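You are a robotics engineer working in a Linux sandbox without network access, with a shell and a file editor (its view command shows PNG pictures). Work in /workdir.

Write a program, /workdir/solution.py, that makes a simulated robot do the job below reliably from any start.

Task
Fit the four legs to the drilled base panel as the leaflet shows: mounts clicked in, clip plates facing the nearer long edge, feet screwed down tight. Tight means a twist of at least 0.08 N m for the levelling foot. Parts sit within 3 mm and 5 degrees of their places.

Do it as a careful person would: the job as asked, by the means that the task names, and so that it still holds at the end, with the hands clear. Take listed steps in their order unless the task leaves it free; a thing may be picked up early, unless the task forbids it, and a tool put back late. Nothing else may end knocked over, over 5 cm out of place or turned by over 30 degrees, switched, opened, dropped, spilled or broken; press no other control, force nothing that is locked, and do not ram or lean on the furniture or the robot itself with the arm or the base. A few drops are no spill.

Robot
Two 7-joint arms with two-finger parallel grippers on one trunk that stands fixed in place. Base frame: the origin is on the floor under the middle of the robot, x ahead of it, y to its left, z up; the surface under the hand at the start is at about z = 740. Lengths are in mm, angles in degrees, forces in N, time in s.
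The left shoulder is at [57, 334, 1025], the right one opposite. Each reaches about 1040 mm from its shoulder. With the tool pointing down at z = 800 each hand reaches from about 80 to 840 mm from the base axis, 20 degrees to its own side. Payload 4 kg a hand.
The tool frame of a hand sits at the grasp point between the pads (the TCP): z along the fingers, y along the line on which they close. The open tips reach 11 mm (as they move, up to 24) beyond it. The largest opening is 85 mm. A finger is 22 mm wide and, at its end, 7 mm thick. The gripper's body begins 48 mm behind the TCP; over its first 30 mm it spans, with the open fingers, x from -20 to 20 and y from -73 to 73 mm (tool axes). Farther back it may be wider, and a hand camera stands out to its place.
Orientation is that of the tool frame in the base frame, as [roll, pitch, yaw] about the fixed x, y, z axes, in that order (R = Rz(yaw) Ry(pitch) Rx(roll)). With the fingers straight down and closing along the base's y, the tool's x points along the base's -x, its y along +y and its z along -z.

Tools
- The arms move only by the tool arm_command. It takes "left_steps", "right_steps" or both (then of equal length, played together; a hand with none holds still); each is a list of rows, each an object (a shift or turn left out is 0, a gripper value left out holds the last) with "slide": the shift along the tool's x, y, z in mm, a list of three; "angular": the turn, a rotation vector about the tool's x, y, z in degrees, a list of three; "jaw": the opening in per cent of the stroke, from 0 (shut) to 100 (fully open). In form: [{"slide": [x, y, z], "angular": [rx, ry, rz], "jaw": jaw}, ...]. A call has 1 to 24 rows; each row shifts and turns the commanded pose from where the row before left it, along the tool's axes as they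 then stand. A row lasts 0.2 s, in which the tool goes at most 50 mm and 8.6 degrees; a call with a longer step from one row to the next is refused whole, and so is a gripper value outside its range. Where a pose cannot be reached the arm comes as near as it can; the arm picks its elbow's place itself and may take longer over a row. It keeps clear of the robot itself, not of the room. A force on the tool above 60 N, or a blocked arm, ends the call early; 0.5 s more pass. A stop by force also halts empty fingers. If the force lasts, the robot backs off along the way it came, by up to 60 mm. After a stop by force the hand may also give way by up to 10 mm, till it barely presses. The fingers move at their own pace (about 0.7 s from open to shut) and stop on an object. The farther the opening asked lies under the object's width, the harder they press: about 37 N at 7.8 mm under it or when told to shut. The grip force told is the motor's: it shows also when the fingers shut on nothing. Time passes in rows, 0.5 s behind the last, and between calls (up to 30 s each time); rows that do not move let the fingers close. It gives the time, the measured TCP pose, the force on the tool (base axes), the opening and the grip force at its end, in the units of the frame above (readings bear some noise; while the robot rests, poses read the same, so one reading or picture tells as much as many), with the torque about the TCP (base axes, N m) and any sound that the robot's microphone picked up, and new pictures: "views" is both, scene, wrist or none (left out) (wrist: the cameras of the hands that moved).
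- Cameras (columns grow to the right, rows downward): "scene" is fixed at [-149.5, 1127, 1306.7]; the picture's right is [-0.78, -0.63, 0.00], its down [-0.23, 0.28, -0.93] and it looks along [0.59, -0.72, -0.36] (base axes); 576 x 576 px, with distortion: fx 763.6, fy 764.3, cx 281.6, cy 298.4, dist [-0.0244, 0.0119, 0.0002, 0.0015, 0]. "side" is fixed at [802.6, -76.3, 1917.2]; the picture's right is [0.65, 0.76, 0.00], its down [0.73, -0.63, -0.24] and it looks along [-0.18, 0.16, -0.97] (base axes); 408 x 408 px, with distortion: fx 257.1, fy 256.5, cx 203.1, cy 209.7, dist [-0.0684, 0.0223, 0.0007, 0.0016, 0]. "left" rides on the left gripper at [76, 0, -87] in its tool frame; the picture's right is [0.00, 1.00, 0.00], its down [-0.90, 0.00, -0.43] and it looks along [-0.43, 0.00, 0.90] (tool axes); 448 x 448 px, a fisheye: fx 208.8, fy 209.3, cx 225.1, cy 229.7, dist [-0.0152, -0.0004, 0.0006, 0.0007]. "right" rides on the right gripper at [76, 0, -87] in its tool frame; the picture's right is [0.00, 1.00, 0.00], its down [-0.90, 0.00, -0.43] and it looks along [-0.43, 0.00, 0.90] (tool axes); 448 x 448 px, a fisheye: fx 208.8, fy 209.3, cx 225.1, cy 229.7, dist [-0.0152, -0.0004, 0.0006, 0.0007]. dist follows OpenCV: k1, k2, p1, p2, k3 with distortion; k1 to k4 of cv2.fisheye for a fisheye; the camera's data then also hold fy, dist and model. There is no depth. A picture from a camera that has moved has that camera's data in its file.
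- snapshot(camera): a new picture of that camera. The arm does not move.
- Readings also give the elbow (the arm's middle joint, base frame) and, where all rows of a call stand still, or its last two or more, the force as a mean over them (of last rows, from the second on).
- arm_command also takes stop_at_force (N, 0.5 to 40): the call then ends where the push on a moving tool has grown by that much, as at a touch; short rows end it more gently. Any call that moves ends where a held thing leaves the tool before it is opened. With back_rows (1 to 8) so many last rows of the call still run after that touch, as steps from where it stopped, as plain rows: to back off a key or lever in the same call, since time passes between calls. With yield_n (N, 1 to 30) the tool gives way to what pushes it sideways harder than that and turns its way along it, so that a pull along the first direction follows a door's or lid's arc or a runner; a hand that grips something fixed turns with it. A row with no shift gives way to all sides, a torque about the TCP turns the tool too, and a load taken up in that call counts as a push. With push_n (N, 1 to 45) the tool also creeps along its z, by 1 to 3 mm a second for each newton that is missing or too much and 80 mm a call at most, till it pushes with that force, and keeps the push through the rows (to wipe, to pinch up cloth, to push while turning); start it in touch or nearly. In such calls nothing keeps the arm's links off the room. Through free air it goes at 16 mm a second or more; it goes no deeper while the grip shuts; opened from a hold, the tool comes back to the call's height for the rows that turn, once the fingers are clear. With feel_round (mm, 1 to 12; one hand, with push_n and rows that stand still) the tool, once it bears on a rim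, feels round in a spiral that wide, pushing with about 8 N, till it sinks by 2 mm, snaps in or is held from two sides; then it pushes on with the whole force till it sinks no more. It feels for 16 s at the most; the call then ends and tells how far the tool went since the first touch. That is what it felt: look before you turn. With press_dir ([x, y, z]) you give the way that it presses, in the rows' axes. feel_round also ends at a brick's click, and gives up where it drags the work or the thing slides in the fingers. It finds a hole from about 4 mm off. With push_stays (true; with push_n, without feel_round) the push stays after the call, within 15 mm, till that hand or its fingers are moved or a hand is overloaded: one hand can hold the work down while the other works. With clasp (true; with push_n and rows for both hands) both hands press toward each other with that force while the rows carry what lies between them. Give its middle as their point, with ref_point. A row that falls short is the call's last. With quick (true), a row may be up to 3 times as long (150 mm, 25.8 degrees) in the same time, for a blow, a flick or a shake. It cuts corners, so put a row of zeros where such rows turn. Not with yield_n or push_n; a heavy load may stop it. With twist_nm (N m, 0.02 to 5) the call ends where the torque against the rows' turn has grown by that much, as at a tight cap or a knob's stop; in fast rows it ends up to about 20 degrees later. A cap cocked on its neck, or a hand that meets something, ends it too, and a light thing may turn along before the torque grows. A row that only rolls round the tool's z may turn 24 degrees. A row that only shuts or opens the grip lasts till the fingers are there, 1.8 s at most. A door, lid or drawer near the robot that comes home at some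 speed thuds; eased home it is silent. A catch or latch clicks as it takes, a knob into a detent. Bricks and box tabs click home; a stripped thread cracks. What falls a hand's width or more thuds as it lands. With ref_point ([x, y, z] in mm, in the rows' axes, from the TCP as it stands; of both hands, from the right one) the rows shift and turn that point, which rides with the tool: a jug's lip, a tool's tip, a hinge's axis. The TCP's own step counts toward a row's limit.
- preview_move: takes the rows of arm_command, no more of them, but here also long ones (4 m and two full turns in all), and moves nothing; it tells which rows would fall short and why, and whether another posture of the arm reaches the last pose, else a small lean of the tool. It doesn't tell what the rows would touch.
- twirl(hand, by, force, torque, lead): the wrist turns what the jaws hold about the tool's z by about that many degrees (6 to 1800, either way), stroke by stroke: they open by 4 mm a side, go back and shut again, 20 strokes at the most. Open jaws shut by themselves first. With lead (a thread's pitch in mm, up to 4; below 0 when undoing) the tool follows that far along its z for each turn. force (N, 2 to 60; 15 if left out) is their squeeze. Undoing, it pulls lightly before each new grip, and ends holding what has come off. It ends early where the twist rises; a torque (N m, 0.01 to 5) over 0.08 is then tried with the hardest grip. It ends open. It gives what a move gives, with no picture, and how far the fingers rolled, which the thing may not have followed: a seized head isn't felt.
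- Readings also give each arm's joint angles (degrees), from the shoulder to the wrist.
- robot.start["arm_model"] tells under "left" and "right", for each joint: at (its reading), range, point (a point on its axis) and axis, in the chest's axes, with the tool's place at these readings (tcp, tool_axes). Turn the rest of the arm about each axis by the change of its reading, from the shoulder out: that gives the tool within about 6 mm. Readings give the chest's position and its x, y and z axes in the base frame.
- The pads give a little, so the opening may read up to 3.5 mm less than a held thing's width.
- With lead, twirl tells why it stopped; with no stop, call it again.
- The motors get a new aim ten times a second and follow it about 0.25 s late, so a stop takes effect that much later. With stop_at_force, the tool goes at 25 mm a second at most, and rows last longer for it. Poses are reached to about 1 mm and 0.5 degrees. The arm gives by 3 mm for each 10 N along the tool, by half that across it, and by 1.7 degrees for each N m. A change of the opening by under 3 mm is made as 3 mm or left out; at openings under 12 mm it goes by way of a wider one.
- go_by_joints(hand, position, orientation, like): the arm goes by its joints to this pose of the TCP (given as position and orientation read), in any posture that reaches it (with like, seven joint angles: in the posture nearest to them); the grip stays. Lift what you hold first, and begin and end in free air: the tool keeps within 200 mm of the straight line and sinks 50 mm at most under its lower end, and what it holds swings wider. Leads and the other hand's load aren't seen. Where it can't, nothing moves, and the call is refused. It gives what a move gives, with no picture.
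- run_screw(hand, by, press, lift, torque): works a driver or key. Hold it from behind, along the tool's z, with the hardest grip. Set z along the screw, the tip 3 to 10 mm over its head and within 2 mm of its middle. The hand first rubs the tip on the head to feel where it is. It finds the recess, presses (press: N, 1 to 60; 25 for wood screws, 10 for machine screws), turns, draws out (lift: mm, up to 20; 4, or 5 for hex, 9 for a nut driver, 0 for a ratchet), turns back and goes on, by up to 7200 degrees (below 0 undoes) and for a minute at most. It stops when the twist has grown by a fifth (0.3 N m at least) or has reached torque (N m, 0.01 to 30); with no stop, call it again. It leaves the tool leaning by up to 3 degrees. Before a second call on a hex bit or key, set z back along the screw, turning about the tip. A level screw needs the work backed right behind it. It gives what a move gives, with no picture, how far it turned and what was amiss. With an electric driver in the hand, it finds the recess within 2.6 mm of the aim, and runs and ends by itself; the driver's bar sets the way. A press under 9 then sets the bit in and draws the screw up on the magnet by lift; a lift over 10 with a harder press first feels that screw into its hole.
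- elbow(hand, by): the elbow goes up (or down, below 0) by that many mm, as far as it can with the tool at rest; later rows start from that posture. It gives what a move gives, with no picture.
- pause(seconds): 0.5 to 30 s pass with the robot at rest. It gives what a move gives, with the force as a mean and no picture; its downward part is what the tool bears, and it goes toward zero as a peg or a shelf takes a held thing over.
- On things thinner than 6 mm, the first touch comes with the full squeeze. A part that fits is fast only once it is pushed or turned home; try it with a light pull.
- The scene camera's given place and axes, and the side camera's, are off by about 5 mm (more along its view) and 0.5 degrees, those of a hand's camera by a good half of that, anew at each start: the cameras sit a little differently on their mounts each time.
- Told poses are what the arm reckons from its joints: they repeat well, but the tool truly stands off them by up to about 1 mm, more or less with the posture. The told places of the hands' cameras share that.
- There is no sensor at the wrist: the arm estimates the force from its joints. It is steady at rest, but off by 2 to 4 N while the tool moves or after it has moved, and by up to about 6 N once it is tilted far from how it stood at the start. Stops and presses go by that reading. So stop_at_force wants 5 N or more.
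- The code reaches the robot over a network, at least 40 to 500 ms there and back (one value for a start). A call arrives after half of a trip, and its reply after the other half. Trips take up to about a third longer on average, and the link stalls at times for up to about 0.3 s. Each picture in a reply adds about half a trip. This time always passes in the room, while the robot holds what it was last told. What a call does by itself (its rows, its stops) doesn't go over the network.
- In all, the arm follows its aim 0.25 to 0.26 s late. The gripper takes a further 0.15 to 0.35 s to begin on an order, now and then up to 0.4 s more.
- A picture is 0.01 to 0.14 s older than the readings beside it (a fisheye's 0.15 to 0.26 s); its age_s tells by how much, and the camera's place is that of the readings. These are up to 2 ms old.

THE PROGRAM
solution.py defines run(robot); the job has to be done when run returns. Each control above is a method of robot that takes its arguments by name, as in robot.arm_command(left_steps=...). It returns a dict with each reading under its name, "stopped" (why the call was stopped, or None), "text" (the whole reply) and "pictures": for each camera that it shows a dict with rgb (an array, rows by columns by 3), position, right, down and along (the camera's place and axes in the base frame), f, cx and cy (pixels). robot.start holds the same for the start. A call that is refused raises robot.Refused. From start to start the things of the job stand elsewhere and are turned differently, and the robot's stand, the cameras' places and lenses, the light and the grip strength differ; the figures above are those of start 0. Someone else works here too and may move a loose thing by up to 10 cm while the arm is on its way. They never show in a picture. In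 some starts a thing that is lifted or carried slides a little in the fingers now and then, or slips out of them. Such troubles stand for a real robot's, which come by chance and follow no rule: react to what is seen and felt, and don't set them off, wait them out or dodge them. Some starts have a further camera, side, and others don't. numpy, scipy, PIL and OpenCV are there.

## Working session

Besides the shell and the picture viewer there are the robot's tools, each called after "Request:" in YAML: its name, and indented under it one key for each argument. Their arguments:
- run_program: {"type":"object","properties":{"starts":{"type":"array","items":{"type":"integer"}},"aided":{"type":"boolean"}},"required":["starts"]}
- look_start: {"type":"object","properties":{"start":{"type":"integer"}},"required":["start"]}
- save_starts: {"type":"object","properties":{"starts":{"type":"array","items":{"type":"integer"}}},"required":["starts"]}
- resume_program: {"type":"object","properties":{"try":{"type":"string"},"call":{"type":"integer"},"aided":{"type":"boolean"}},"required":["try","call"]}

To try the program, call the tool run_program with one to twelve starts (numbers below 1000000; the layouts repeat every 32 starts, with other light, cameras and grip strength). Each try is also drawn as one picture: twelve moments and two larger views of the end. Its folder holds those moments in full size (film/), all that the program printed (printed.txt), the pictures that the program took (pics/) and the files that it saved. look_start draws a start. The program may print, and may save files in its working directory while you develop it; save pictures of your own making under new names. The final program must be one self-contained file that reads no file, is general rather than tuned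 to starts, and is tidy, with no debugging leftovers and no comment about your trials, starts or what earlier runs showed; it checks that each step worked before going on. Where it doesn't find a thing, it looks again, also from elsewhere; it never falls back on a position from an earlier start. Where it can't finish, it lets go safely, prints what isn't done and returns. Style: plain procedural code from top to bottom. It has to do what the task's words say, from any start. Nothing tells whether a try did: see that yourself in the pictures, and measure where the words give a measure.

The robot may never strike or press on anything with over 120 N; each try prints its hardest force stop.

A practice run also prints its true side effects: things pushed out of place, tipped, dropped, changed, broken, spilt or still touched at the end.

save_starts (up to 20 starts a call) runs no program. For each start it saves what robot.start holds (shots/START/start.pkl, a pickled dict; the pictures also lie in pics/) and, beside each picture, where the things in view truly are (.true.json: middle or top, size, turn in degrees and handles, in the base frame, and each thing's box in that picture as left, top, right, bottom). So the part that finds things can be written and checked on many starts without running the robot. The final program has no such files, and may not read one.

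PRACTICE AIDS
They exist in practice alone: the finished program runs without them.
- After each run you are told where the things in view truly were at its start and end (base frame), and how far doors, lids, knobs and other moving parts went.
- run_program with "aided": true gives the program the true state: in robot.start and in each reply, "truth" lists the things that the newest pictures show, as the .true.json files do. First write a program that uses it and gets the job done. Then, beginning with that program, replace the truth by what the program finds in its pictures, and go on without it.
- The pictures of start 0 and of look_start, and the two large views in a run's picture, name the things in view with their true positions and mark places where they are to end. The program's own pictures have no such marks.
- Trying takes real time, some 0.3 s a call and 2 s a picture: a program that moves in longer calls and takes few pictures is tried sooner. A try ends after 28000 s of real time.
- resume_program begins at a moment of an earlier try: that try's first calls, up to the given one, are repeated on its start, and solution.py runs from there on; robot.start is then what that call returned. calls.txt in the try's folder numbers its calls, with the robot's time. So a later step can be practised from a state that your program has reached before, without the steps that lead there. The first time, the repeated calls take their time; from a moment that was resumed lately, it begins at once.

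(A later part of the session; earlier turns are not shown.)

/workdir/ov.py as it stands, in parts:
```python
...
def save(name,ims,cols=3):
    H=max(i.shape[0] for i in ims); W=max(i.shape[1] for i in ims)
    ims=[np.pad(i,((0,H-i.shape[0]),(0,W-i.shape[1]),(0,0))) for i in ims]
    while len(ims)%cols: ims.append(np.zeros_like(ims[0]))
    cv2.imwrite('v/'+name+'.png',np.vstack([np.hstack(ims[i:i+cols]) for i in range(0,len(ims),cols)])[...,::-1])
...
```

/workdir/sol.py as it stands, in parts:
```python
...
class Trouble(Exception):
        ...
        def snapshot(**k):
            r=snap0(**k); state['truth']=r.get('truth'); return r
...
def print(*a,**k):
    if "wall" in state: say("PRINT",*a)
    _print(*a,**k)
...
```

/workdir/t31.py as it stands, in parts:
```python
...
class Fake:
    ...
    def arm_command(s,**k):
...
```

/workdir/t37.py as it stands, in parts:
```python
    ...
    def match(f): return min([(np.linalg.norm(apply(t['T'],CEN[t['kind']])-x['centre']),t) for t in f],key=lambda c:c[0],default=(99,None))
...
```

View /workdir/runs/028_start1001/film/07_1207s.png

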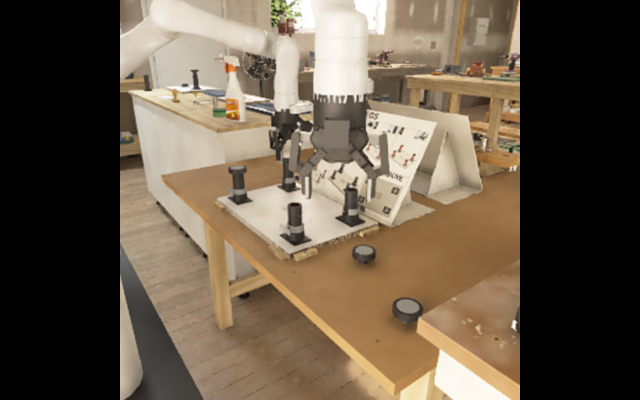

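View /workdir/runs/028_start1001/film/08_1513s.png

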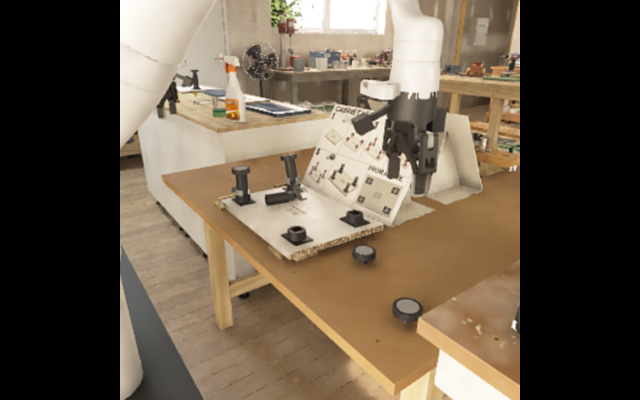

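```bash
cd /workdir && python3 - <<'E'
from PIL import Image, ImageDraw
names=['475_left','481_left','501_left','503_left','505_left','508_left','510_left','512_left','514_left']
W=Image.new('RGB',(448*3,448*3))
for i,n in enumerate(names):
    im=Image.open(f'runs/028_start1001/pics/{n}.png').convert('RGB'); ImageDraw.Draw(im).text((5,5),n,fill=(255,255,0))
    W.paste(im,(448*(i%3),448*(i//3)))
W.save('v/a.png')
E
```

```text
(no output)
```

View /workdir/v/a.png

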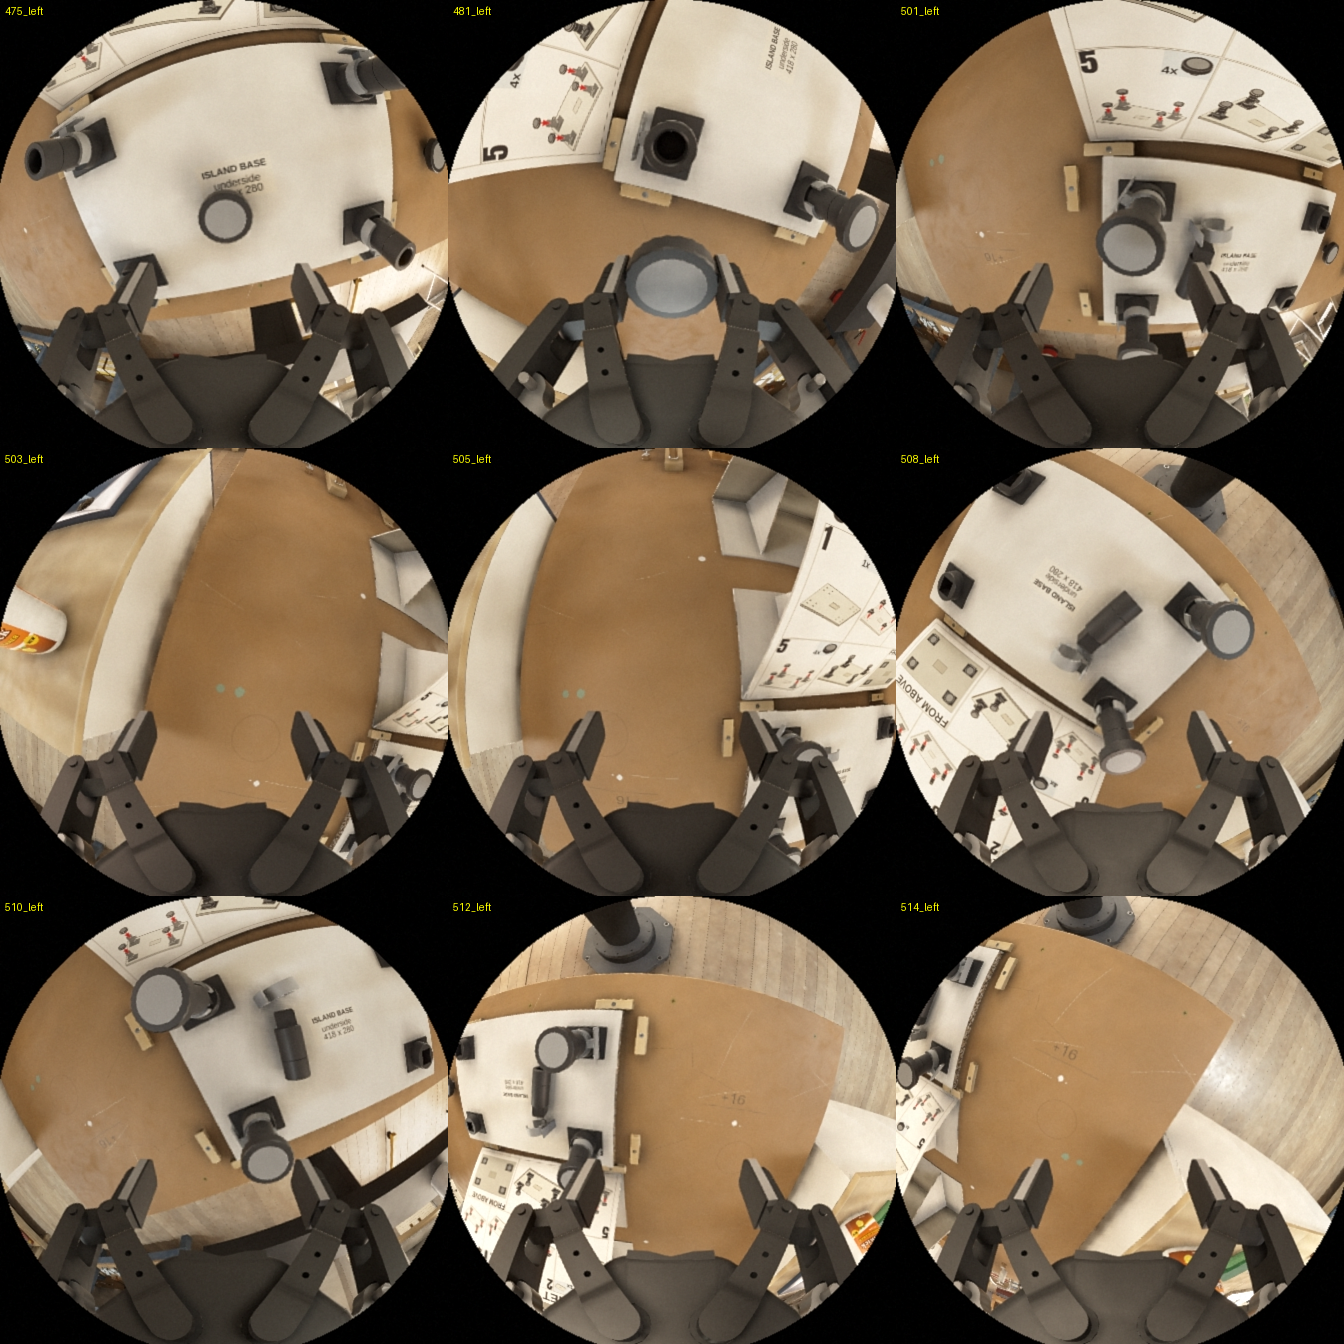

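```bash
cd /workdir && cp solution.py old/v28/solution_final.py && cat > solution.py <<'E'
import numpy as np
def show(tag, r):
    print(tag, round(r['time'],1), 'pos', r['left_position'], r['left_orientation'], 'F', r['left_wrist_force'], 'T', r['left_ft_torque'], 'gap', r['left_finger_gap'], r['left_finger_force'], 'stop', r['stopped'])
    print('   ', r['text'][:400].replace('\n',' | '))
def truth(robot):
    r = robot.snapshot(camera='scene')
    for t in r.get('truth', []):
        s = str(t)
        if any(k in s for k in ('panel','tube','foot')):
            print('      ', s[:160])
def run(robot):
    show('start', robot.start); truth(robot)
    for k in range(5):
        r = robot.twirl(hand='left', by=720, force=7, torque=0.08, lead=4)
        show('twirl', r); truth(robot)
        if r['stopped']:
            break
    r = robot.arm_command(left_steps=[{'jaw': 51/0.85}]); show('jaw', r)
    slack = r['left_ft_torque'][2]
    for i in range(24):
        r = robot.arm_command(left_steps=[{'angular':[0,0,1]}]*2+[{}]*2); show('tw', r)
        if r['left_ft_torque'][2]-slack > 0.32: break
    truth(robot)
    r = robot.arm_command(left_steps=[{'jaw': 63/0.85}]); show('open', r); truth(robot)
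    r = robot.arm_command(left_steps=[{'slide':[0,0,-15]}]*3+[{}]); show('up', r); truth(robot)
    robot.snapshot(camera='left')
E
```

```text
(no output)
```

Request:
resume_program:
  try: "028_start1001"
  call: 431
  aided: true

```text
start 1001: the program ran to its end; ended at 1278 s after 17 calls; force stops 0; side effects: none; picture: runs/029_start1001/film.png
truly, at the start (base frame, mm): leg tube middle [682.0, 357.0, 782.0], turned -87.0 degrees; kickboard clip middle [491.0, 446.0, 748.0], turned 72.0 degrees; leg tube middle [439.0, -498.0, 782.0], turned -14.0 degrees; kickboard clip middle [502.0, -400.0, 748.0], turned -96.0 degrees; leg tube middle [705.0, 274.0, 782.0], turned 34.0 degrees; kickboard clip middle [574.0, 419.0, 748.0], turned 86.0 degrees; leg tube middle [734.0, -388.0, 782.0], turned 71.0 degrees; kickboard clip middle [612.0, -376.0, 748.0], turned 100.0 degrees; leg mount middle [451.0, 312.0, 757.0], turned -83.0 degrees; levelling foot middle [785.0, 489.0, 755.0], turned -170.0 degrees; leg mount middle [463.0, -289.0, 757.0], turned -85.0 degrees; levelling foot middle [597.0, -290.0, 755.0], turned 105.0 degrees; leg mount middle [598.0, 321.0, 757.0], turned -171.0 degrees; levelling foot middle [830.0, 367.0, 755.0], turned 91.0 degrees; leg mount middle [640.0, -464.0, 757.0], turned 133.0 degrees; levelling foot middle [524.0, -485.0, 755.0], turned -97.0 degrees
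truly, at the end (base frame, mm): leg tube middle [693.0, 180.0, 804.0], turned 178.0 degrees; kickboard clip middle [699.0, 180.0, 789.0], turned 89.0 degrees; leg tube middle [517.0, -130.0, 804.0], turned 91.0 degrees; kickboard clip middle [511.0, -130.0, 789.0], turned -90.0 degrees; leg tube middle [517.0, 180.0, 804.0], turned 88.0 degrees; kickboard clip middle [510.0, 180.0, 789.0], turned -90.0 degrees; leg tube middle [693.0, -130.0, 804.0], turned 180.0 degrees; kickboard clip middle [700.0, -130.0, 789.0], turned 90.0 degrees; leg mount middle [693.0, 180.0, 764.0], turned 90.0 degrees; levelling foot middle [517.0, 180.0, 845.0], turned -126.0 degrees; leg mount middle [693.0, -130.0, 764.0], turned -90.0 degrees; levelling foot middle [597.0, -290.0, 755.0], turned 105.0 degrees; leg mount middle [517.0, 180.0, 764.0], turned 90.0 degrees; levelling foot middle [693.0, 180.0, 845.0], turned 148.0 degrees; leg mount middle [517.0, -130.0, 764.0], turned 90.0 degrees; levelling foot middle [524.0, -485.0, 755.0], turned -97.0 degrees
left_elbow: [392.2, 253.8, 1271.9] | right_position: [414.8, -415.7, 989.1] | right_orientation: [179.9, -0.3, 46.6] | right_wrist_force: [1.
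       {'name': 'leg tube', 'centre': [693.0, 180.0, 804.0], 'size': [34.0, 34.0, 85.0], 'yaw': 178.0, 'tilt': 0, 'foot_top_z': [761.0, 846.0]}
       {'name': 'kickboard clip', 'centre': [699.0, 180.0, 789.0], 'size': [46.0, 49.0, 16.0], 'yaw': 89.0, 'tilt': 0, 'foot_top_z': [781.0, 797.0]}
       {'name': 'leg tube', 'centre': [517.0, -130.0, 804.0], 'size': [34.0, 34.0, 85.0], 'yaw': 91.0, 'tilt': 0, 'foot_top_z': [761.0, 846.0]}
       {'name': 'kickboard clip', 'centre': [511.0, -130.0, 789.0], 'size': [46.0, 49.0, 16.0], 'yaw': -90.0, 'tilt': 0, 'foot_top_z': [781.0, 797.0]}
       {'name': 'leg tube', 'centre': [517.0, 180.0, 804.0], 'size': [34.0, 34.0, 85.0], 'yaw': 88.0, 'tilt': 0, 'foot_top_z': [761.0, 846.0]}
       {'name': 'kickboard clip', 'centre': [510.0, 180.0, 789.0], 'size': [46.0, 49.0, 16.0], 'yaw': -90.0, 'tilt': 0, 'foot_top_z': [781.0, 797.0]}
       {'name': 'leg tube', 'centre': [693.0, -130.0, 804.0], 'size': [34.0, 34.0, 85.0], 'yaw': 180.0, 'tilt': 0, 'foot_top_z': [761.0, 846.0]}
       {'name': 'kickboard clip', 'centre': [700.0, -130.0, 789.0], 'size': [46.0, 49.0, 16.0], 'yaw': 90.0, 'tilt': 0, 'foot_top_z': [781.0, 797.0]}
       {'name': 'leg mount', 'centre': [693.0, 180.0, 764.0], 'size': [70.0, 52.0, 34.0], 'yaw': 90.0, 'tilt': 0, 'foot_top_z': [747.0, 781.0]}
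       {'name': 'levelling foot', 'centre': [517.0, 180.0, 845.0], 'size': [54.0, 54.0, 30.0], 'yaw': -126.0, 'tilt': 0, 'foot_top_z': [830.0, 860.0]}
       {'name': 'leg mount', 'centre': [693.0, -130.0, 764.0], 'size': [70.0, 52.0, 34.0], 'yaw': -90.0, 'tilt': 0, 'foot_top_z': [747.0, 781.0]}
       {'name': 'levelling foot', 'centre': [597.0, -290.0, 755.0], 'size': [54.0, 54.0, 30.0], 'yaw': 105.0, 'tilt': 0, 'foot_top_z': [740.0, 770.0]}
       {'name': 'leg mount', 'centre': [517.0, 180.0, 764.0], 'size': [70.0, 52.0, 34.0], 'yaw': 90.0, 'tilt': 0, 'foot_top_z': [747.0, 781.0]}
       {'name': 'levelling foot', 'centre': [693.0, 180.0, 845.0], 'size': [54.0, 54.0, 30.0], 'yaw': 148.0, 'tilt': 0, 'foot_top_z': [830.0, 860.0]}
       {'name': 'leg mount', 'centre': [517.0, -130.0, 764.0], 'size': [70.0, 52.0, 34.0], 'yaw': 90.0, 'tilt': 0, 'foot_top_z': [747.0, 781.0]}
       {'name': 'levelling foot', 'centre': [524.0, -485.0, 755.0], 'size': [54.0, 54.0, 30.0], 'yaw': -97.0, 'tilt': 0, 'foot_top_z': [740.0, 770.0]}
```

```bash
cd /workdir && grep -v "^       " runs/029_start1001/printed.txt | cut -c1-330; cat runs/029_start1001/calls.txt | tail -20
```

```text
start 1148.1 pos [693.8, 179.5, 875.1] [-179.9, 0.3, -74.4] F [-1.9, 0.1, 8.5] T [0.1, 0.09, 0.09] gap 53.5 39.0 stop None
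    time: 1148.1 | left_position: [693.8, 179.5, 875.1] | left_orientation: [-179.9, 0.3, -74.4] | left_wrist_force: [-1.9, 0.1, 8.5] | left_mean force: [-1.42, -0.09, 6.0] | left_ft_torque: [0.1, 0.09, 0.09] | left_finger_gap: 53.5 | left_finger_force: 39.0 | left_joint angles: [7.0, 57.0, -18.1, 48.2, 15.9, 76.7, 53.5] | left_
twirl 1208.9 pos [693.5, 179.9, 872.6] [-179.8, 0.2, -75.1] F [-1.2, 0.0, 1.1] T [-0.1, -0.11, -0.02] gap 66.5 0.0 stop None
    time: 1208.9 | left_position: [693.5, 179.9, 872.6] | left_orientation: [-179.8, 0.2, -75.1] | left_wrist_force: [-1.2, 0.0, 1.1] | left_mean force: [-1.01, 0.03, 1.07] | left_ft_torque: [-0.1, -0.11, -0.02] | left_finger_gap: 66.5 | left_finger_force: 0.0 | left_joint angles: [8.5, 56.4, -13.6, 49.1, 11.9, 75.5, 56.0] | lef
twirl 1262.3 pos [693.8, 180.1, 868.5] [-178.9, 0.1, -7.9] F [-0.3, -0.2, 1.3] T [0.06, -0.01, -0.02] gap 67.2 0.0 stop the twist at the wrist rose to the torque asked for
    time: 1262.3 | left_position: [693.8, 180.1, 868.5] | left_orientation: [-178.9, 0.1, -7.9] | left_wrist_force: [-0.3, -0.2, 1.3] | left_mean force: [-0.3, -0.19, 1.29] | left_ft_torque: [0.06, -0.01, -0.02] | left_finger_gap: 67.2 | left_finger_force: 0.0 | left_joint angles: [14.4, 56.0, 1.8, 49.2, -0.4, 75.1, -5.3] | left
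jaw 1264.5 pos [693.8, 180.1, 868.7] [-178.9, 0.1, -7.9] F [-0.3, -0.1, 1.6] T [0.03, 0.0, -0.02] gap 53.9 16.9 stop None
    time: 1264.5 | left_position: [693.8, 180.1, 868.7] | left_orientation: [-178.9, 0.1, -7.9] | left_wrist_force: [-0.3, -0.1, 1.6] | left_mean force: [-0.31, -0.14, 1.45] | left_ft_torque: [0.03, 0.0, -0.02] | left_finger_gap: 53.9 | left_finger_force: 16.9 | left_joint angles: [14.4, 56.0, 1.8, 49.1, -0.4, 75.1, -5.3] | left
tw 1266.2 pos [693.7, 179.9, 868.7] [-178.9, 0.1, -9.8] F [-0.1, -0.9, 0.6] T [0.03, -0.02, 0.0] gap 53.9 16.8 stop None
    time: 1266.2 | left_position: [693.7, 179.9, 868.7] | left_orientation: [-178.9, 0.1, -9.8] | left_wrist_force: [-0.1, -0.9, 0.6] | left_mean force: [-0.15, -0.72, 0.82] | left_ft_torque: [0.03, -0.02, 0.0] | left_finger_gap: 53.9 | left_finger_force: 16.8 | left_joint angles: [14.3, 55.9, 1.4, 49.2, -0.1, 75.0, -3.6] | left
tw 1267.8 pos [693.7, 179.9, 868.7] [-178.9, 0.1, -11.4] F [0.4, -0.8, 0.9] T [0.12, -0.04, 0.21] gap 53.9 17.0 stop None
    time: 1267.8 | left_position: [693.7, 179.9, 868.7] | left_orientation: [-178.9, 0.1, -11.4] | left_wrist_force: [0.4, -0.8, 0.9] | left_mean force: [0.43, -0.82, 1.0] | left_ft_torque: [0.12, -0.04, 0.21] | left_finger_gap: 53.9 | left_finger_force: 17.0 | left_joint angles: [14.2, 55.9, 1.1, 49.3, 0.2, 74.9, -2.2] | left_e
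tw 1269.5 pos [693.7, 179.8, 868.7] [-178.9, 0.1, -13.4] F [0.8, 0.3, 1.3] T [0.02, 0.1, 0.19] gap 53.9 16.8 stop None
    time: 1269.5 | left_position: [693.7, 179.8, 868.7] | left_orientation: [-178.9, 0.1, -13.4] | left_wrist_force: [0.8, 0.3, 1.3] | left_mean force: [0.88, 0.2, 1.3] | left_ft_torque: [0.02, 0.1, 0.19] | left_finger_gap: 53.9 | left_finger_force: 16.8 | left_joint angles: [14.0, 55.9, 0.7, 49.4, 0.6, 74.9, -0.4] | left_elbow:
tw 1271.1 pos [693.7, 179.8, 868.7] [-178.9, 0.1, -15.4] F [0.0, -0.5, 1.4] T [-0.02, -0.09, 0.24] gap 53.9 17.0 stop None
    time: 1271.1 | left_position: [693.7, 179.8, 868.7] | left_orientation: [-178.9, 0.1, -15.4] | left_wrist_force: [0.0, -0.5, 1.4] | left_mean force: [-0.03, -0.58, 1.49] | left_ft_torque: [-0.02, -0.09, 0.24] | left_finger_gap: 53.9 | left_finger_force: 17.0 | left_joint angles: [13.9, 55.8, 0.3, 49.4, 0.9, 74.8, 1.5] | left
tw 1272.8 pos [693.8, 179.8, 868.6] [-178.9, 0.1, -16.8] F [0.0, -1.9, -0.1] T [0.04, -0.11, 0.4] gap 53.9 17.6 stop None
    time: 1272.8 | left_position: [693.8, 179.8, 868.6] | left_orientation: [-178.9, 0.1, -16.8] | left_wrist_force: [0.0, -1.9, -0.1] | left_mean force: [0.04, -2.0, -0.04] | left_ft_torque: [0.04, -0.11, 0.4] | left_finger_gap: 53.9 | left_finger_force: 17.6 | left_joint angles: [13.8, 55.8, 0.0, 49.5, 1.2, 74.7, 2.7] | left_e
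open 1274.8 pos [693.8, 179.8, 868.8] [-178.9, 0.1, -17.8] F [-0.5, 0.0, 0.1] T [-0.08, -0.2, 0.04] gap 63.7 0.0 stop None
    time: 1274.8 | left_position: [693.8, 179.8, 868.8] | left_orientation: [-178.9, 0.1, -17.8] | left_wrist_force: [-0.5, 0.0, 0.1] | left_mean force: [-0.16, -0.77, 0.12] | left_ft_torque: [-0.08, -0.2, 0.04] | left_finger_gap: 63.7 | left_finger_force: 0.0 | left_joint angles: [13.7, 55.8, -0.2, 49.5, 1.4, 74.6, 3.6] | left_
up 1277.0 pos [693.2, 178.9, 913.7] [-178.9, 0.0, -17.8] F [-0.5, 0.3, 1.1] T [-0.09, 0.01, 0.07] gap 63.7 0.1 stop None
    time: 1277.0 | left_position: [693.2, 178.9, 913.7] | left_orientation: [-178.9, 0.0, -17.8] | left_wrist_force: [-0.5, 0.3, 1.1] | left_ft_torque: [-0.09, 0.01, 0.07] | left_finger_gap: 63.7 | left_finger_force: 0.1 | left_joint angles: [13.8, 54.0, -0.2, 45.0, 1.3, 81.0, 3.7] | left_elbow: [392.2, 253.8, 1271.9] | right_po
429 1144.0 s arm_command
430 1145.6 s arm_command
431 1148.1 s arm_command
432 1148.4 s snapshot
433 1208.9 s twirl
434 1209.2 s snapshot
435 1262.3 s twirl
436 1262.6 s snapshot
437 1264.5 s arm_command
438 1266.2 s arm_command
439 1267.8 s arm_command
440 1269.5 s arm_command
441 1271.1 s arm_command
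442 1272.8 s arm_command
443 1273.2 s snapshot
444 1274.8 s arm_command
445 1275.2 s snapshot
446 1277.0 s arm_command
447 1277.4 s snapshot
448 1277.9 s snapshot
```

```bash
cd /workdir && cat > solution.py <<'E'
def run(robot):
    print(robot.start['text'])
    r = robot.snapshot(camera='scene')
    robot.snapshot(camera='left')
E
```

```text
(no output)
```

Request:
resume_program:
  try: "028_start1001"
  call: 441
  aided: true

```text
start 1001: the program ran to its end; ended at 1275 s after 2 calls; force stops 0; side effects: wl tube1 on the floor; wl clip1 on the floor; picture: runs/030_start1001/film.png
truly, at the start (base frame, mm): leg tube middle [682.0, 357.0, 782.0], turned -87.0 degrees; kickboard clip middle [491.0, 446.0, 748.0], turned 72.0 degrees; leg tube middle [439.0, -498.0, 782.0], turned -14.0 degrees; kickboard clip middle [502.0, -400.0, 748.0], turned -96.0 degrees; leg tube middle [705.0, 274.0, 782.0], turned 34.0 degrees; kickboard clip middle [574.0, 419.0, 748.0], turned 86.0 degrees; leg tube middle [734.0, -388.0, 782.0], turned 71.0 degrees; kickboard clip middle [612.0, -376.0, 748.0], turned 100.0 degrees; leg mount middle [451.0, 312.0, 757.0], turned -83.0 degrees; levelling foot middle [785.0, 489.0, 755.0], turned -170.0 degrees; leg mount middle [463.0, -289.0, 757.0], turned -85.0 degrees; levelling foot middle [597.0, -290.0, 755.0], turned 105.0 degrees; leg mount middle [598.0, 321.0, 757.0], turned -171.0 degrees; levelling foot middle [830.0, 367.0, 755.0], turned 91.0 degrees; leg mount middle [640.0, -464.0, 757.0], turned 133.0 degrees; levelling foot middle [524.0, -485.0, 755.0], turned -97.0 degrees
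truly, at the end (base frame, mm): leg tube middle [692.0, 160.0, 816.0], turned 178.0 degrees; kickboard clip middle [696.0, 160.0, 793.0], turned 148.0 degrees; leg tube middle [253.0, 418.0, 17.0], turned -83.0 degrees; kickboard clip middle [591.0, -430.0, 8.0], turned 0.0 degrees; leg tube middle [517.0, 158.0, 807.0], turned 88.0 degrees; kickboard clip middle [517.0, 163.0, 792.0], turned -177.0 degrees; leg tube middle [598.0, 76.0, 778.0], turned 79.0 degrees; kickboard clip middle [663.0, 66.0, 782.0], turned 112.0 degrees; leg mount middle [693.0, 150.0, 766.0], turned 88.0 degrees; levelling foot middle [518.0, 159.0, 849.0], turned -127.0 degrees; leg mount middle [682.0, -159.0, 776.0], turned -92.0 degrees; levelling foot middle [597.0, -290.0, 755.0], turned 105.0 degrees; leg mount middle [517.0, 156.0, 767.0], turned 88.0 degrees; levelling foot middle [691.0, 171.0, 856.0], turned 149.0 degrees; leg mount middle [506.0, -153.0, 777.0], turned 88.0 degrees; levelling foot middle [524.0, -485.0, 755.0], turned -97.0 degrees
time: 1274.1
left_position: [691.4, 172.7, 873.3]
left_orientation: [179.8, 0.1, -18.7]
left_wrist_force: [-0.3, -0.2, -1.0]
left_mean force: [-0.62, -0.68, -0.61]
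left_ft_torque: [0.05, -0.07, 0.04]
left_finger_gap: 66.1
left_finger_force: 0.1
left_joint angles: [13.4, 55.7, -1.0, 49.0, 0.6, 75.5, 4.6]
left_elbow: [399.0, 255.1, 1262.1]
right_position: [414.8, -415.7, 989.1]
right_orientation: [179.9, -0.3, 46.6]
right_wrist_force: [0.1, 0.3, 0.7]
right_mean force: [0.09, 0.36, 0.8]
right_ft_torque: [-0.13, 0.07, 0.1]
right_finger_gap: 85.0
right_finger_force: 0.0
right_joint angles: [-29.6, 12.3, -18.9, 104.6, 4.1, 63.6, 55.9]
right_elbow: [133.1, -378.0, 1436.0]
left joints allow a turn about the tool's z of: [190.0, -200.0]
chest position: [0.0, -0.1, 1024.9]
chest axes: [[1.0, 0.0, 0.0], [0.0, 1.0, 0.0], [0.0, 0.0, 1.0]]
heard: thud, thud, thud, thud
```

```bash
cd /workdir && ls -R runs/030_start1001 | head -40; tail -14 runs/030_start1001/calls.txt
```

```text
runs/030_start1001:
calls.txt
film
film.png
pics
printed.txt
solution.py

runs/030_start1001/film:
00_1146s.png
01_1146s.png
02_1207s.png
03_1207s.png
04_1207s.png
05_1271s.png
06_1271s.png
07_1275s.png
08_1275s.png
09_1275s.png
10_1275s.png
11_1275s.png

runs/030_start1001/pics:
500_scene.json
500_scene.png
501_left.json
501_left.png
430 1145.6 s arm_command
431 1148.1 s arm_command
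432 1206.9 s twirl
433 1260.9 s twirl
434 1262.4 s arm_command
435 1264.0 s arm_command
436 1265.7 s arm_command
437 1267.4 s arm_command
438 1269.0 s arm_command
439 1270.7 s arm_command
440 1272.3 s arm_command
441 1274.1 s arm_command
442 1274.5 s snapshot
443 1275.0 s snapshot
```

Request:
resume_program:
  try: "028_start1001"
  call: 439
  aided: true

```text
start 1001: the program ran to its end; ended at 1272 s after 2 calls; force stops 0; side effects: wl foot2 is still touched; picture: runs/031_start1001/film.png
truly, at the start (base frame, mm): leg tube middle [682.0, 357.0, 782.0], turned -87.0 degrees; kickboard clip middle [491.0, 446.0, 748.0], turned 72.0 degrees; leg tube middle [439.0, -498.0, 782.0], turned -14.0 degrees; kickboard clip middle [502.0, -400.0, 748.0], turned -96.0 degrees; leg tube middle [705.0, 274.0, 782.0], turned 34.0 degrees; kickboard clip middle [574.0, 419.0, 748.0], turned 86.0 degrees; leg tube middle [734.0, -388.0, 782.0], turned 71.0 degrees; kickboard clip middle [612.0, -376.0, 748.0], turned 100.0 degrees; leg mount middle [451.0, 312.0, 757.0], turned -83.0 degrees; levelling foot middle [785.0, 489.0, 755.0], turned -170.0 degrees; leg mount middle [463.0, -289.0, 757.0], turned -85.0 degrees; levelling foot middle [597.0, -290.0, 755.0], turned 105.0 degrees; leg mount middle [598.0, 321.0, 757.0], turned -171.0 degrees; levelling foot middle [830.0, 367.0, 755.0], turned 91.0 degrees; leg mount middle [640.0, -464.0, 757.0], turned 133.0 degrees; levelling foot middle [524.0, -485.0, 755.0], turned -97.0 degrees
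truly, at the end (base frame, mm): leg tube middle [693.0, 180.0, 804.0], turned 177.0 degrees; kickboard clip middle [699.0, 180.0, 789.0], turned 89.0 degrees; leg tube middle [517.0, -130.0, 804.0], turned 91.0 degrees; kickboard clip middle [511.0, -130.0, 789.0], turned -90.0 degrees; leg tube middle [517.0, 180.0, 804.0], turned 88.0 degrees; kickboard clip middle [510.0, 180.0, 789.0], turned -90.0 degrees; leg tube middle [693.0, -130.0, 804.0], turned 180.0 degrees; kickboard clip middle [700.0, -130.0, 789.0], turned 90.0 degrees; leg mount middle [693.0, 180.0, 764.0], turned 90.0 degrees; levelling foot middle [517.0, 180.0, 845.0], turned -126.0 degrees; leg mount middle [693.0, -130.0, 764.0], turned -90.0 degrees; levelling foot middle [597.0, -290.0, 755.0], turned 105.0 degrees; leg mount middle [517.0, 180.0, 764.0], turned 90.0 degrees; levelling foot middle [692.0, 179.0, 845.0], turned 146.0 degrees; leg mount middle [517.0, -130.0, 764.0], turned 90.0 degrees; levelling foot middle [524.0, -485.0, 755.0], turned -97.0 degrees
time: 1270.7
left_position: [692.3, 178.9, 868.8]
left_orientation: [-179.1, 0.7, -15.8]
left_wrist_force: [0.4, -0.1, 1.2]
left_mean force: [0.33, -0.22, 1.29]
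left_ft_torque: [-0.17, 0.08, 0.36]
left_finger_gap: 53.5
left_finger_force: 17.5
left_joint angles: [13.8, 56.2, 0.1, 48.6, 0.8, 75.9, 1.9]
left_elbow: [401.0, 252.1, 1259.1]
right_position: [414.8, -415.7, 989.1]
right_orientation: [179.9, -0.3, 46.6]
right_wrist_force: [0.8, 0.7, 0.9]
right_mean force: [0.8, 0.6, 0.9]
right_ft_torque: [-0.2, 0.19, -0.03]
right_finger_gap: 85.0
right_finger_force: 0.0
right_joint angles: [-29.6, 12.3, -18.9, 104.6, 4.1, 63.6, 55.9]
right_elbow: [133.1, -378.0, 1436.0]
left joints allow a turn about the tool's z of: [190.0, -200.0]
chest position: [0.0, -0.1, 1024.9]
chest axes: [[1.0, 0.0, 0.0], [0.0, 1.0, 0.0], [0.0, 0.0, 1.0]]
```

Request:
resume_program:
  try: "028_start1001"
  call: 440
  aided: true

```text
start 1001: the program ran to its end; ended at 1274 s after 2 calls; force stops 0; side effects: wl foot2 is still touched; picture: runs/032_start1001/film.png
truly, at the start (base frame, mm): leg tube middle [682.0, 357.0, 782.0], turned -87.0 degrees; kickboard clip middle [491.0, 446.0, 748.0], turned 72.0 degrees; leg tube middle [439.0, -498.0, 782.0], turned -14.0 degrees; kickboard clip middle [502.0, -400.0, 748.0], turned -96.0 degrees; leg tube middle [705.0, 274.0, 782.0], turned 34.0 degrees; kickboard clip middle [574.0, 419.0, 748.0], turned 86.0 degrees; leg tube middle [734.0, -388.0, 782.0], turned 71.0 degrees; kickboard clip middle [612.0, -376.0, 748.0], turned 100.0 degrees; leg mount middle [451.0, 312.0, 757.0], turned -83.0 degrees; levelling foot middle [785.0, 489.0, 755.0], turned -170.0 degrees; leg mount middle [463.0, -289.0, 757.0], turned -85.0 degrees; levelling foot middle [597.0, -290.0, 755.0], turned 105.0 degrees; leg mount middle [598.0, 321.0, 757.0], turned -171.0 degrees; levelling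 foot middle [830.0, 367.0, 755.0], turned 91.0 degrees; leg mount middle [640.0, -464.0, 757.0], turned 133.0 degrees; levelling foot middle [524.0, -485.0, 755.0], turned -97.0 degrees
truly, at the end (base frame, mm): leg tube middle [691.0, 166.0, 813.0], turned 179.0 degrees; kickboard clip middle [695.0, 167.0, 793.0], turned 149.0 degrees; leg tube middle [471.0, 78.0, 785.0], turned 63.0 degrees; kickboard clip middle [488.0, 63.0, 788.0], turned 45.0 degrees; leg tube middle [517.0, 163.0, 807.0], turned 89.0 degrees; kickboard clip middle [519.0, 169.0, 792.0], turned 159.0 degrees; leg tube middle [628.0, 81.0, 791.0], turned 117.0 degrees; kickboard clip middle [635.0, 85.0, 785.0], turned -64.0 degrees; leg mount middle [692.0, 158.0, 766.0], turned 89.0 degrees; levelling foot middle [517.0, 164.0, 849.0], turned -126.0 degrees; leg mount middle [684.0, -152.0, 776.0], turned -91.0 degrees; levelling foot middle [597.0, -290.0, 755.0], turned 105.0 degrees; leg mount middle [516.0, 162.0, 767.0], turned 89.0 degrees; levelling foot middle [690.0, 175.0, 853.0], turned 150.0 degrees; leg mount middle [508.0, -148.0, 777.0], turned 89.0 degrees; levelling foot middle [524.0, -485.0, 755.0], turned -97.0 degrees
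time: 1272.3
left_position: [692.0, 178.8, 868.8]
left_orientation: [-179.1, 0.7, -17.6]
left_wrist_force: [0.5, 1.5, 0.9]
left_mean force: [0.38, 1.13, 0.92]
left_ft_torque: [0.06, -0.07, 0.66]
left_finger_gap: 53.5
left_finger_force: 17.1
left_joint angles: [13.7, 56.2, -0.2, 48.8, 1.2, 75.7, 3.5]
left_elbow: [401.0, 252.1, 1259.1]
right_position: [414.8, -415.6, 989.1]
right_orientation: [179.9, -0.3, 46.6]
right_wrist_force: [0.7, 0.5, 0.8]
right_mean force: [0.78, 0.6, 0.87]
right_ft_torque: [-0.18, 0.15, 0.0]
right_finger_gap: 85.0
right_finger_force: 0.0
right_joint angles: [-29.6, 12.3, -18.9, 104.6, 4.1, 63.6, 55.9]
right_elbow: [133.1, -378.0, 1436.0]
left joints allow a turn about the tool's z of: [190.0, -200.0]
chest position: [0.0, -0.1, 1024.9]
chest axes: [[1.0, 0.0, 0.0], [0.0, 1.0, 0.0], [0.0, 0.0, 1.0]]
```

```bash
cd /workdir && cat dev.py | head -120; ls runs | tail -60 | tr '\n' ' '
```

```text
# ---- dev
import pickle, time, traceback, os
np.set_printoptions(precision=2, suppress=True, linewidth=200)
LOG=[]; OUT=[]; CAP=2300
def show(T): return f"{T[:3,3].round(1).tolist()} y{heading(T):.1f} t{np.degrees(T[:2,2]).round(1).tolist()}"
def say(*a):
    line=f"{state.get('time',0):6.1f} "+' '.join(str(x) for x in a)
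    with open('trace.txt','a') as f: f.write(line+'\n')
def log(what,*a):
    if what=='start':
        robot=a[0]; snap0=robot.snapshot
        def snapshot(**k):
            r=snap0(**k); state['truth']=r.get('truth'); return r
        try: robot.snapshot=snapshot
        except Exception as e: say('no hook',e)
        state['wall']=time.time()
    elif what=='play':
        h,r,o=a
        if state['time']>CAP: raise RuntimeError('time cap')
        extra=[l for l in r['text'].split('\n') if not l.startswith(('left_','right_','time','chest','left j','right j','truth'))]
        extra=[l for l in extra if not l.startswith('stops so far')]
        if o or r['stopped'] or extra:
            o={k:v for k,v in o.items() if k!='press_dir'} if isinstance(o,dict) else o
            say('   ',h[0],o,state[h+'_position'],state[h+'_orientation'],'F',state[h+'_wrist_force'],'gap',state[h+'_finger_gap'],'q4',state[h+'_joint angles'][3],'q7',state[h+'_joint angles'][6],[e[:110] for e in extra])
    elif what=='shot':
        h,tag,cam,info=a
        LOG.append(dict({k:v for k,v in cam.items() if k not in('tones','T','eye')},hand=h,tag=tag,info=info,time=state['time'],truth=state.get('truth'),things=[dict(kind=t['kind'],T=t['T'],leg=bool(t.get('leg'))) for t in things]))
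        if tag=='pick': say(f'#{len(LOG)-1} pick',info[0],show(info[1]),'->',show(info[2]),round(info[3],2))
        elif tag!='station': say(f'#{len(LOG)-1}',tag)
    elif what=='seed':
        t=a[2]
        if t is None or things: say('  seed',a[0],round(float(a[1]),2),t and (t['kind'],show(t['T']),round(t['quality'],2),round(t['share'],2)))
    elif what=='things': say('things',len(a[0]),[(t['kind'][0],int(t['T'][0,3]),int(t['T'][1,3]))+((round(lean(t['T'])),) if lean(t['T'])>5 else ()) for t in a[0] if not t.get('leg')])
    elif what=='plan':
        p=a[1]; say('plan',a[0],round(p['cost'],1),*((p['hand'],p['thing']['kind'],show(p['thing']['T']),'w',p['width'],'pitch',round(180-lean(p['grip'])),'open',p['opening'],'pick',waypoint(p['hand'],p['thing']['T']@p['grip']).round(),'goal',waypoint(p['hand'],p['goal']@p['grip']).round(),'lean',round(lean(p['goal']))) if 'grip' in p else ()))
    elif what=='hold':
        F=frame(rotation=DOWN); say('hold',a[0],show(F@a[1]),'->',show(F@a[2]),round(a[3],2))
    elif what=='arrived':
        state.setdefault('Q',[]).append(state[a[0]+'_joint angles'])
        try: check_arrival(*a)
        except Trouble: say('SHORT',a[0],waypoint(*a).round(),here(a[0]).round(),state[a[0]+'_joint angles'])
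    elif what=='twist': say('  twist',round(state[a[0]+'_ft_torque'][2]-a[1],2),state[a[0]+'_orientation'],state[a[0]+'_wrist_force'])
    elif what=='height': say('  at',show(np.linalg.inv(a[1])@a[0]))
    elif what=='seen': say('seen',a[0],show(a[1]),round(a[2],2))
    elif what=='slant':
        p=a[0]; say('slant',round(p['cost'],1),*((p['hand'],waypoint(p['hand'],p['tool']).round()) if 'tool' in p else ()))
    elif what=='changes':
        if a[0]: say('changes',[(t['kind'],show(t['T']),round(t.get('quality',0),2),any(t is x for x in things)) for t in a[0]],len(a[1]))
    elif what=='travel':
        if a[2]: say('carry',len(a[1]),'rows z',(a[1][::max(1,len(a[1])//6),2]-TABLE).round().astype(int).tolist())
    elif what=='end':
        pickle.dump(dict(log=LOG,optics=optics,bench=bench),open('log.pkl','wb')); say('end wall',round(time.time()-state['wall']),'joints',np.min(state.get('Q',[[0]]),0).round(),np.max(state.get('Q',[[0]]),0).round())
    else: say(what,*a)
_print=print
def print(*a,**k):
    if "wall" in state: say("PRINT",*a)
    _print(*a,**k)
_run=run
def run(robot):
    try: _run(robot)
    except Exception:
        print(traceback.format_exc()[-900:]); log('end')
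016_start17 017_start17 018_start17 019_start17 020_start17 021_start17 021_start34 021_start35 021_start36 021_start37 021_start38 021_start39 021_start40 021_start41 021_start45 022_start46 022_start47 022_start48 022_start49 022_start50 022_start52 023_start50 024_start50 025_start51 025_start53 025_start54 025_start55 025_start56 025_start57 025_start80 025_start82 026_start51 027_start58 027_start59 027_start60 027_start61 027_start62 027_start63 027_start64 027_start65 027_start69 027_start74 027_start75 027_start83 028_start1000 028_start1001 028_start1002 028_start1003 028_start1004 028_start1005 028_start1006 028_start1007 028_start1008 028_start1009 028_start1010 028_start1011 029_start1001 030_start1001 031_start1001 032_start1001 
```

```bash
cd /workdir && python3 - <<'E'
import glob,re
seqs=[]
for f in sorted(glob.glob('runs/02[1-7]_start*/trace.txt')):
    cur=[]
    for l in open(f):
        m=re.match(r'\s*[\d.]+\s+twist (-?[\d.]+)',l)
        if m: cur.append(float(m.group(1)))
        elif cur: seqs.append((f.split('/')[1],cur)); cur=[]
print(len(seqs))
for n,s in seqs[-100:]: print(n,s)
import numpy as np
last=np.array([s[-1] for n,s in seqs]); print(np.percentile(last,[0,10,50,90,97,100]))
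E
grep -h -B1 -A3 twirl runs/027_start58/trace.txt | cut -c1-330 | head -30
```

```text
121
021_start39 [-0.11, -0.06, 0.1, 0.13, 0.57]
021_start39 [0.0, 0.15, 0.21, 0.2, 0.46]
021_start39 [0.04, 0.06, 0.19, 0.24, 0.6]
021_start40 [-0.04, 0.16, 0.15, 0.15, 0.48]
021_start40 [0.03, 0.21, 0.12, 0.22, 0.53]
021_start40 [0.0, 0.01, 0.17, 0.15, 0.54]
021_start40 [0.02, 0.16, 0.16, 0.13, 0.34]
021_start41 [-0.04, -0.01, 0.14, 0.03, 0.2, 0.52]
021_start41 [0.08, 0.15, 0.09, 0.23, 0.47]
021_start41 [0.02, 0.19, 0.13, 0.1, 0.45]
021_start41 [0.01, 0.12, 0.09, 0.2, 0.5]
021_start45 [0.03, 0.13, 0.15, 0.22, 0.48]
021_start45 [0.06, 0.17, 0.17, 0.26, 0.56]
021_start45 [0.02, 0.13, 0.26, 0.31, 0.47]
021_start45 [0.02, 0.06, 0.2, 0.18, 0.65]
022_start46 [-0.01, 0.02, 0.2, 0.14, 0.53]
022_start46 [0.04, 0.14, 0.24, 0.32, 0.47]
022_start46 [0.01, 0.12, 0.07, 0.09, 0.18, 0.37]
022_start46 [0.04, 0.14, 0.15, 0.05, 0.42]
022_start47 [-0.17, 0.22, 0.13, 0.01, 0.61]
022_start47 [0.05, 0.24, 0.29, 0.27, 0.42]
022_start47 [0.05, 0.13, 0.19, 0.23, 0.4]
022_start47 [-0.03, 0.02, 0.07, 0.08, 0.38]
022_start49 [-0.05, 0.04, 0.15, 0.14, 0.33]
022_start49 [0.12, 0.36]
022_start49 [0.01, 0.15, 0.16, 0.09, 0.35]
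022_start49 [0.1, 0.22, 0.26, 0.16, 0.5]
022_start52 [0.07, 0.21, 0.37]
022_start52 [-0.02, 0.07, 0.11, 0.08, 0.34]
022_start52 [0.09, 0.16, 0.1, 0.23, 0.36]
022_start52 [-0.06, 0.03, 0.15, 0.03, -0.02, 0.19, 0.42]
025_start51 [-0.01, 0.1, 0.13, 0.13, 0.41]
025_start51 [0.09, 0.16, 0.15, 0.16, 0.43]
025_start51 [-0.05, 0.18, 0.17, 0.0, 0.37]
025_start51 [0.06, 0.08, 0.19, 0.38]
025_start53 [-0.03, 0.12, 0.1, 0.25, 0.28, 0.51]
025_start53 [-0.14, 0.03, -0.08, 0.02, 0.09, 0.6]
025_start53 [-0.07, 0.2, -0.02, 0.12, 0.39]
025_start53 [-0.17, -0.06, -0.01, 0.14, 0.4]
025_start54 [0.07, 0.23, 0.26, 0.17, 0.47]
025_start54 [0.15, 0.22, 0.15, 0.17, 0.62]
025_start54 [-0.05, 0.06, 0.11, 0.03, 0.21, 0.59]
025_start54 [0.03, 0.11, 0.06, 0.08, 0.23, 0.74]
025_start56 [-0.04, 0.1, 0.16, 0.25, 0.42]
025_start56 [0.0, 0.09, 0.01, -0.01, 0.21, 0.52]
025_start56 [-0.01, 0.08, 0.13, 0.05, 0.38]
025_start56 [0.07, 0.09, 0.16, 0.06, 0.53]
025_start57 [0.01, 0.07, 0.14, 0.04, 0.05, 0.28, 0.33]
025_start82 [-0.14, 0.06, 0.24, 0.1, 0.37]
025_start82 [-0.07, 0.04, 0.24, 0.16, 0.3, 0.58]
025_start82 [0.08, 0.16, 0.23, 0.16, 0.29, 0.63]
025_start82 [0.09, 0.15, 0.16, 0.16, 0.41]
027_start58 [-0.06, 0.03, 0.17, 0.15, 0.31, 0.35]
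027_start58 [-0.01, 0.03, 0.12, 0.19, 0.37]
027_start58 [0.01, 0.09, 0.14, 0.11, 0.36]
027_start58 [-0.07, -0.14, -0.08, -0.08, 0.11, -0.04, 0.24, 0.46]
027_start59 [0.12, -0.08, 0.03, 0.16, 0.5]
027_start59 [0.14, 0.31, 0.3, 0.4]
027_start59 [0.01, 0.06, 0.19, 0.09, 0.6]
027_start59 [0.14, 0.17, 0.15, 0.28, 0.49]
027_start60 [0.0, 0.18, 0.16, 0.16, 0.38]
027_start60 [-0.02, 0.08, 0.13, 0.19, 0.46]
027_start60 [-0.2, 0.01, 0.13, 0.1, 0.31, 0.71]
027_start60 [0.0, -0.02, 0.21, 0.16, 0.44]
027_start61 [0.01, 0.06, 0.23, 0.21, 0.44]
027_start61 [0.01, 0.18, 0.26, 0.21, 0.43]
027_start61 [0.0, 0.15, 0.17, 0.16, 0.21, 0.57]
027_start61 [-0.01, 0.11, -0.02, 0.11, 0.34]
027_start62 [-0.03, 0.06, 0.14, 0.14, 0.44]
027_start62 [-0.02, 0.1, 0.16, 0.13, 0.41]
027_start62 [-0.02, 0.09, 0.15, 0.22, 0.55]
027_start62 [0.01, 0.14, 0.23, 0.17, 0.43]
027_start63 [0.04, 0.1, 0.08, 0.25, 0.58]
027_start63 [-0.03, -0.03, 0.1, -0.03, 0.31, 0.46]
027_start63 [-0.05, -0.02, 0.06, 0.08, 0.34]
027_start63 [-0.02, 0.04, 0.13, 0.18, 0.48]
027_start64 [-0.06, 0.08, 0.08, 0.42]
027_start64 [0.0, 0.2, 0.17, 0.45]
027_start64 [-0.02, 0.23, 0.24, 0.31, 0.46]
027_start64 [-0.01, -0.06, -0.05, -0.01, 0.4]
027_start65 [0.03, 0.17, 0.2, 0.23, 0.38]
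027_start65 [0.08, 0.19, 0.24, 0.16, 0.36]
027_start65 [-0.01, 0.1, 0.1, 0.13, 0.52]
027_start65 [0.0, 0.11, 0.24, 0.21, 0.48]
027_start69 [-0.01, 0.09, 0.15, 0.17, 0.41]
027_start69 [0.03, 0.18, 0.19, 0.17, 0.39]
027_start69 [0.11, 0.07, 0.34]
027_start69 [0.09, 0.12, 0.07, 0.2, 0.51]
027_start74 [-0.2, -0.05, 0.0, 0.06, 0.34]
027_start74 [0.01, 0.18, 0.35]
027_start74 [0.12, 0.18, 0.13, 0.09, 0.27, 0.31, 0.45]
027_start74 [-0.1, 0.04, 0.0, 0.09, 0.16, 0.26, 0.46]
027_start75 [0.0, 0.09, 0.21, 0.19, 0.57]
027_start75 [0.06, 0.28, 0.29, 0.27, 0.59]
027_start75 [-0.07, 0.07, 0.12, 0.1, 0.38]
027_start75 [0.02, 0.07, 0.1, 0.12, 0.53]
027_start83 [0.06, 0.08, 0.1, 0.22, 0.54]
027_start83 [0.03, 0.11, 0.18, 0.2, 0.37]
027_start83 [0.01, 0.19, 0.35]
027_start83 [0.24, 0.16, 0.17, 0.08, 0.24, 0.11, 0.41]
[0.33 0.35 0.44 0.59 0.67 0.74]
 767.8   at [0.4, -0.3, 88.5] y-135.1 t[0.4, -0.3]
 827.0     l twirl [517.4, 129.5, 874.0] [-179.1, 0.6, -119.7] F [-2.5, 0.7, -0.5] gap 66.4 q4 90.6 q7 77.9 ['fingers rolled: 720.0', 'strokes: 6']
 881.1     l twirl [515.8, 129.4, 870.2] [-178.9, -0.4, -53.4] F [-0.6, -1.2, 0.4] gap 66.4 q4 91.5 q7 21.4 ['fingers rolled: 509.0', 'strokes: 6', 'stopped: the twist at the wrist rose to the torque asked for']
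 884.6   twist -0.06 [-178.9, -0.4, -55.4] [-0.7, -1.3, -0.4]
 886.4   twist 0.03 [-178.9, -0.4, -57.2] [-1.1, -0.7, 0.6]
 888.2   twist 0.17 [-179.0, -0.4, -59.0] [-0.7, -0.6, -0.7]
--
 969.0   at [0.4, -0.3, 88.7] y-59.6 t[0.3, -0.1]
1027.8     l twirl [693.5, 129.4, 874.7] [179.4, 0.0, -74.3] F [-0.3, -0.6, 0.3] gap 65.9 q4 42.3 q7 52.8 ['fingers rolled: 720.0', 'strokes: 6']
1082.7     l twirl [694.0, 127.8, 870.4] [179.8, 1.1, -11.6] F [-1.2, -0.1, 0.7] gap 65.9 q4 41.4 q7 -5.3 ['fingers rolled: 509.0', 'strokes: 6', 'stopped: the twist at the wrist rose to the torque asked for']
1086.1   twist -0.01 [179.8, 1.1, -13.5] [-1.4, -0.3, -0.4]
1088.0   twist 0.03 [179.7, 1.0, -15.3] [-1.8, 0.1, 0.2]
1089.7   twist 0.12 [179.6, 1.1, -17.2] [-1.9, -0.2, 1.8]
--
1137.1   at [1.0, 0.1, 87.7] y149.8 t[-0.3, 0.2]
1187.0     r twirl [517.0, -179.3, 870.8] [-179.9, 0.7, -60.2] F [-0.3, 1.4, -0.4] gap 65.9 q4 94.8 q7 -67.1 ['fingers rolled: 720.0', 'strokes: 5']
1240.6     r twirl [517.6, -181.5, 866.8] [-178.8, 0.9, 4.1] F [0.1, -0.5, 0.6] gap 66.9 q4 93.9 q7 -12.8 ['fingers rolled: 529.0', 'strokes: 6', 'stopped: the twist at the wrist rose to the torque asked for']
1244.4   twist 0.01 [-178.9, 0.9, 2.1] [0.0, 1.3, 0.7]
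1246.2   twist 0.09 [-178.9, 1.0, 0.3] [-1.1, 2.0, 0.4]
1248.0   twist 0.14 [-179.0, 1.0, -1.8] [-0.6, 1.6, 0.5]
--
1302.0   at [0.6, -0.0, 89.1] y150.0 t[-0.1, 0.1]
1351.8     r twirl [692.8, -179.6, 874.1] [-179.3, -0.4, -105.3] F [0.0, 1.6, 1.2] gap 66.4 q4 50.8 q7 -110.4 ['fingers rolled: 720.0', 'strokes: 5']
1405.5     r twirl [692.7, -179.2, 869.7] [179.7, -0.9, -39.8] F [-1.4, 0.7, -0.2] gap 66.9 q4 50.5 q7 -50.4 ['fingers rolled: 526.0', 'strokes: 5', 'stopped: the twist at the wrist rose to the torque asked for']
1409.0   twist -0.07 [179.7, -0.9, -41.7] [-0.8, 0.7, -0.2]
1410.7   twist -0.14 [179.7, -0.9, -43.5] [-0.6, 0.3, -0.2]
1412.5   twist -0.08 [179.8, -0.9, -45.4] [0.0, 0.7, 1.2]
```

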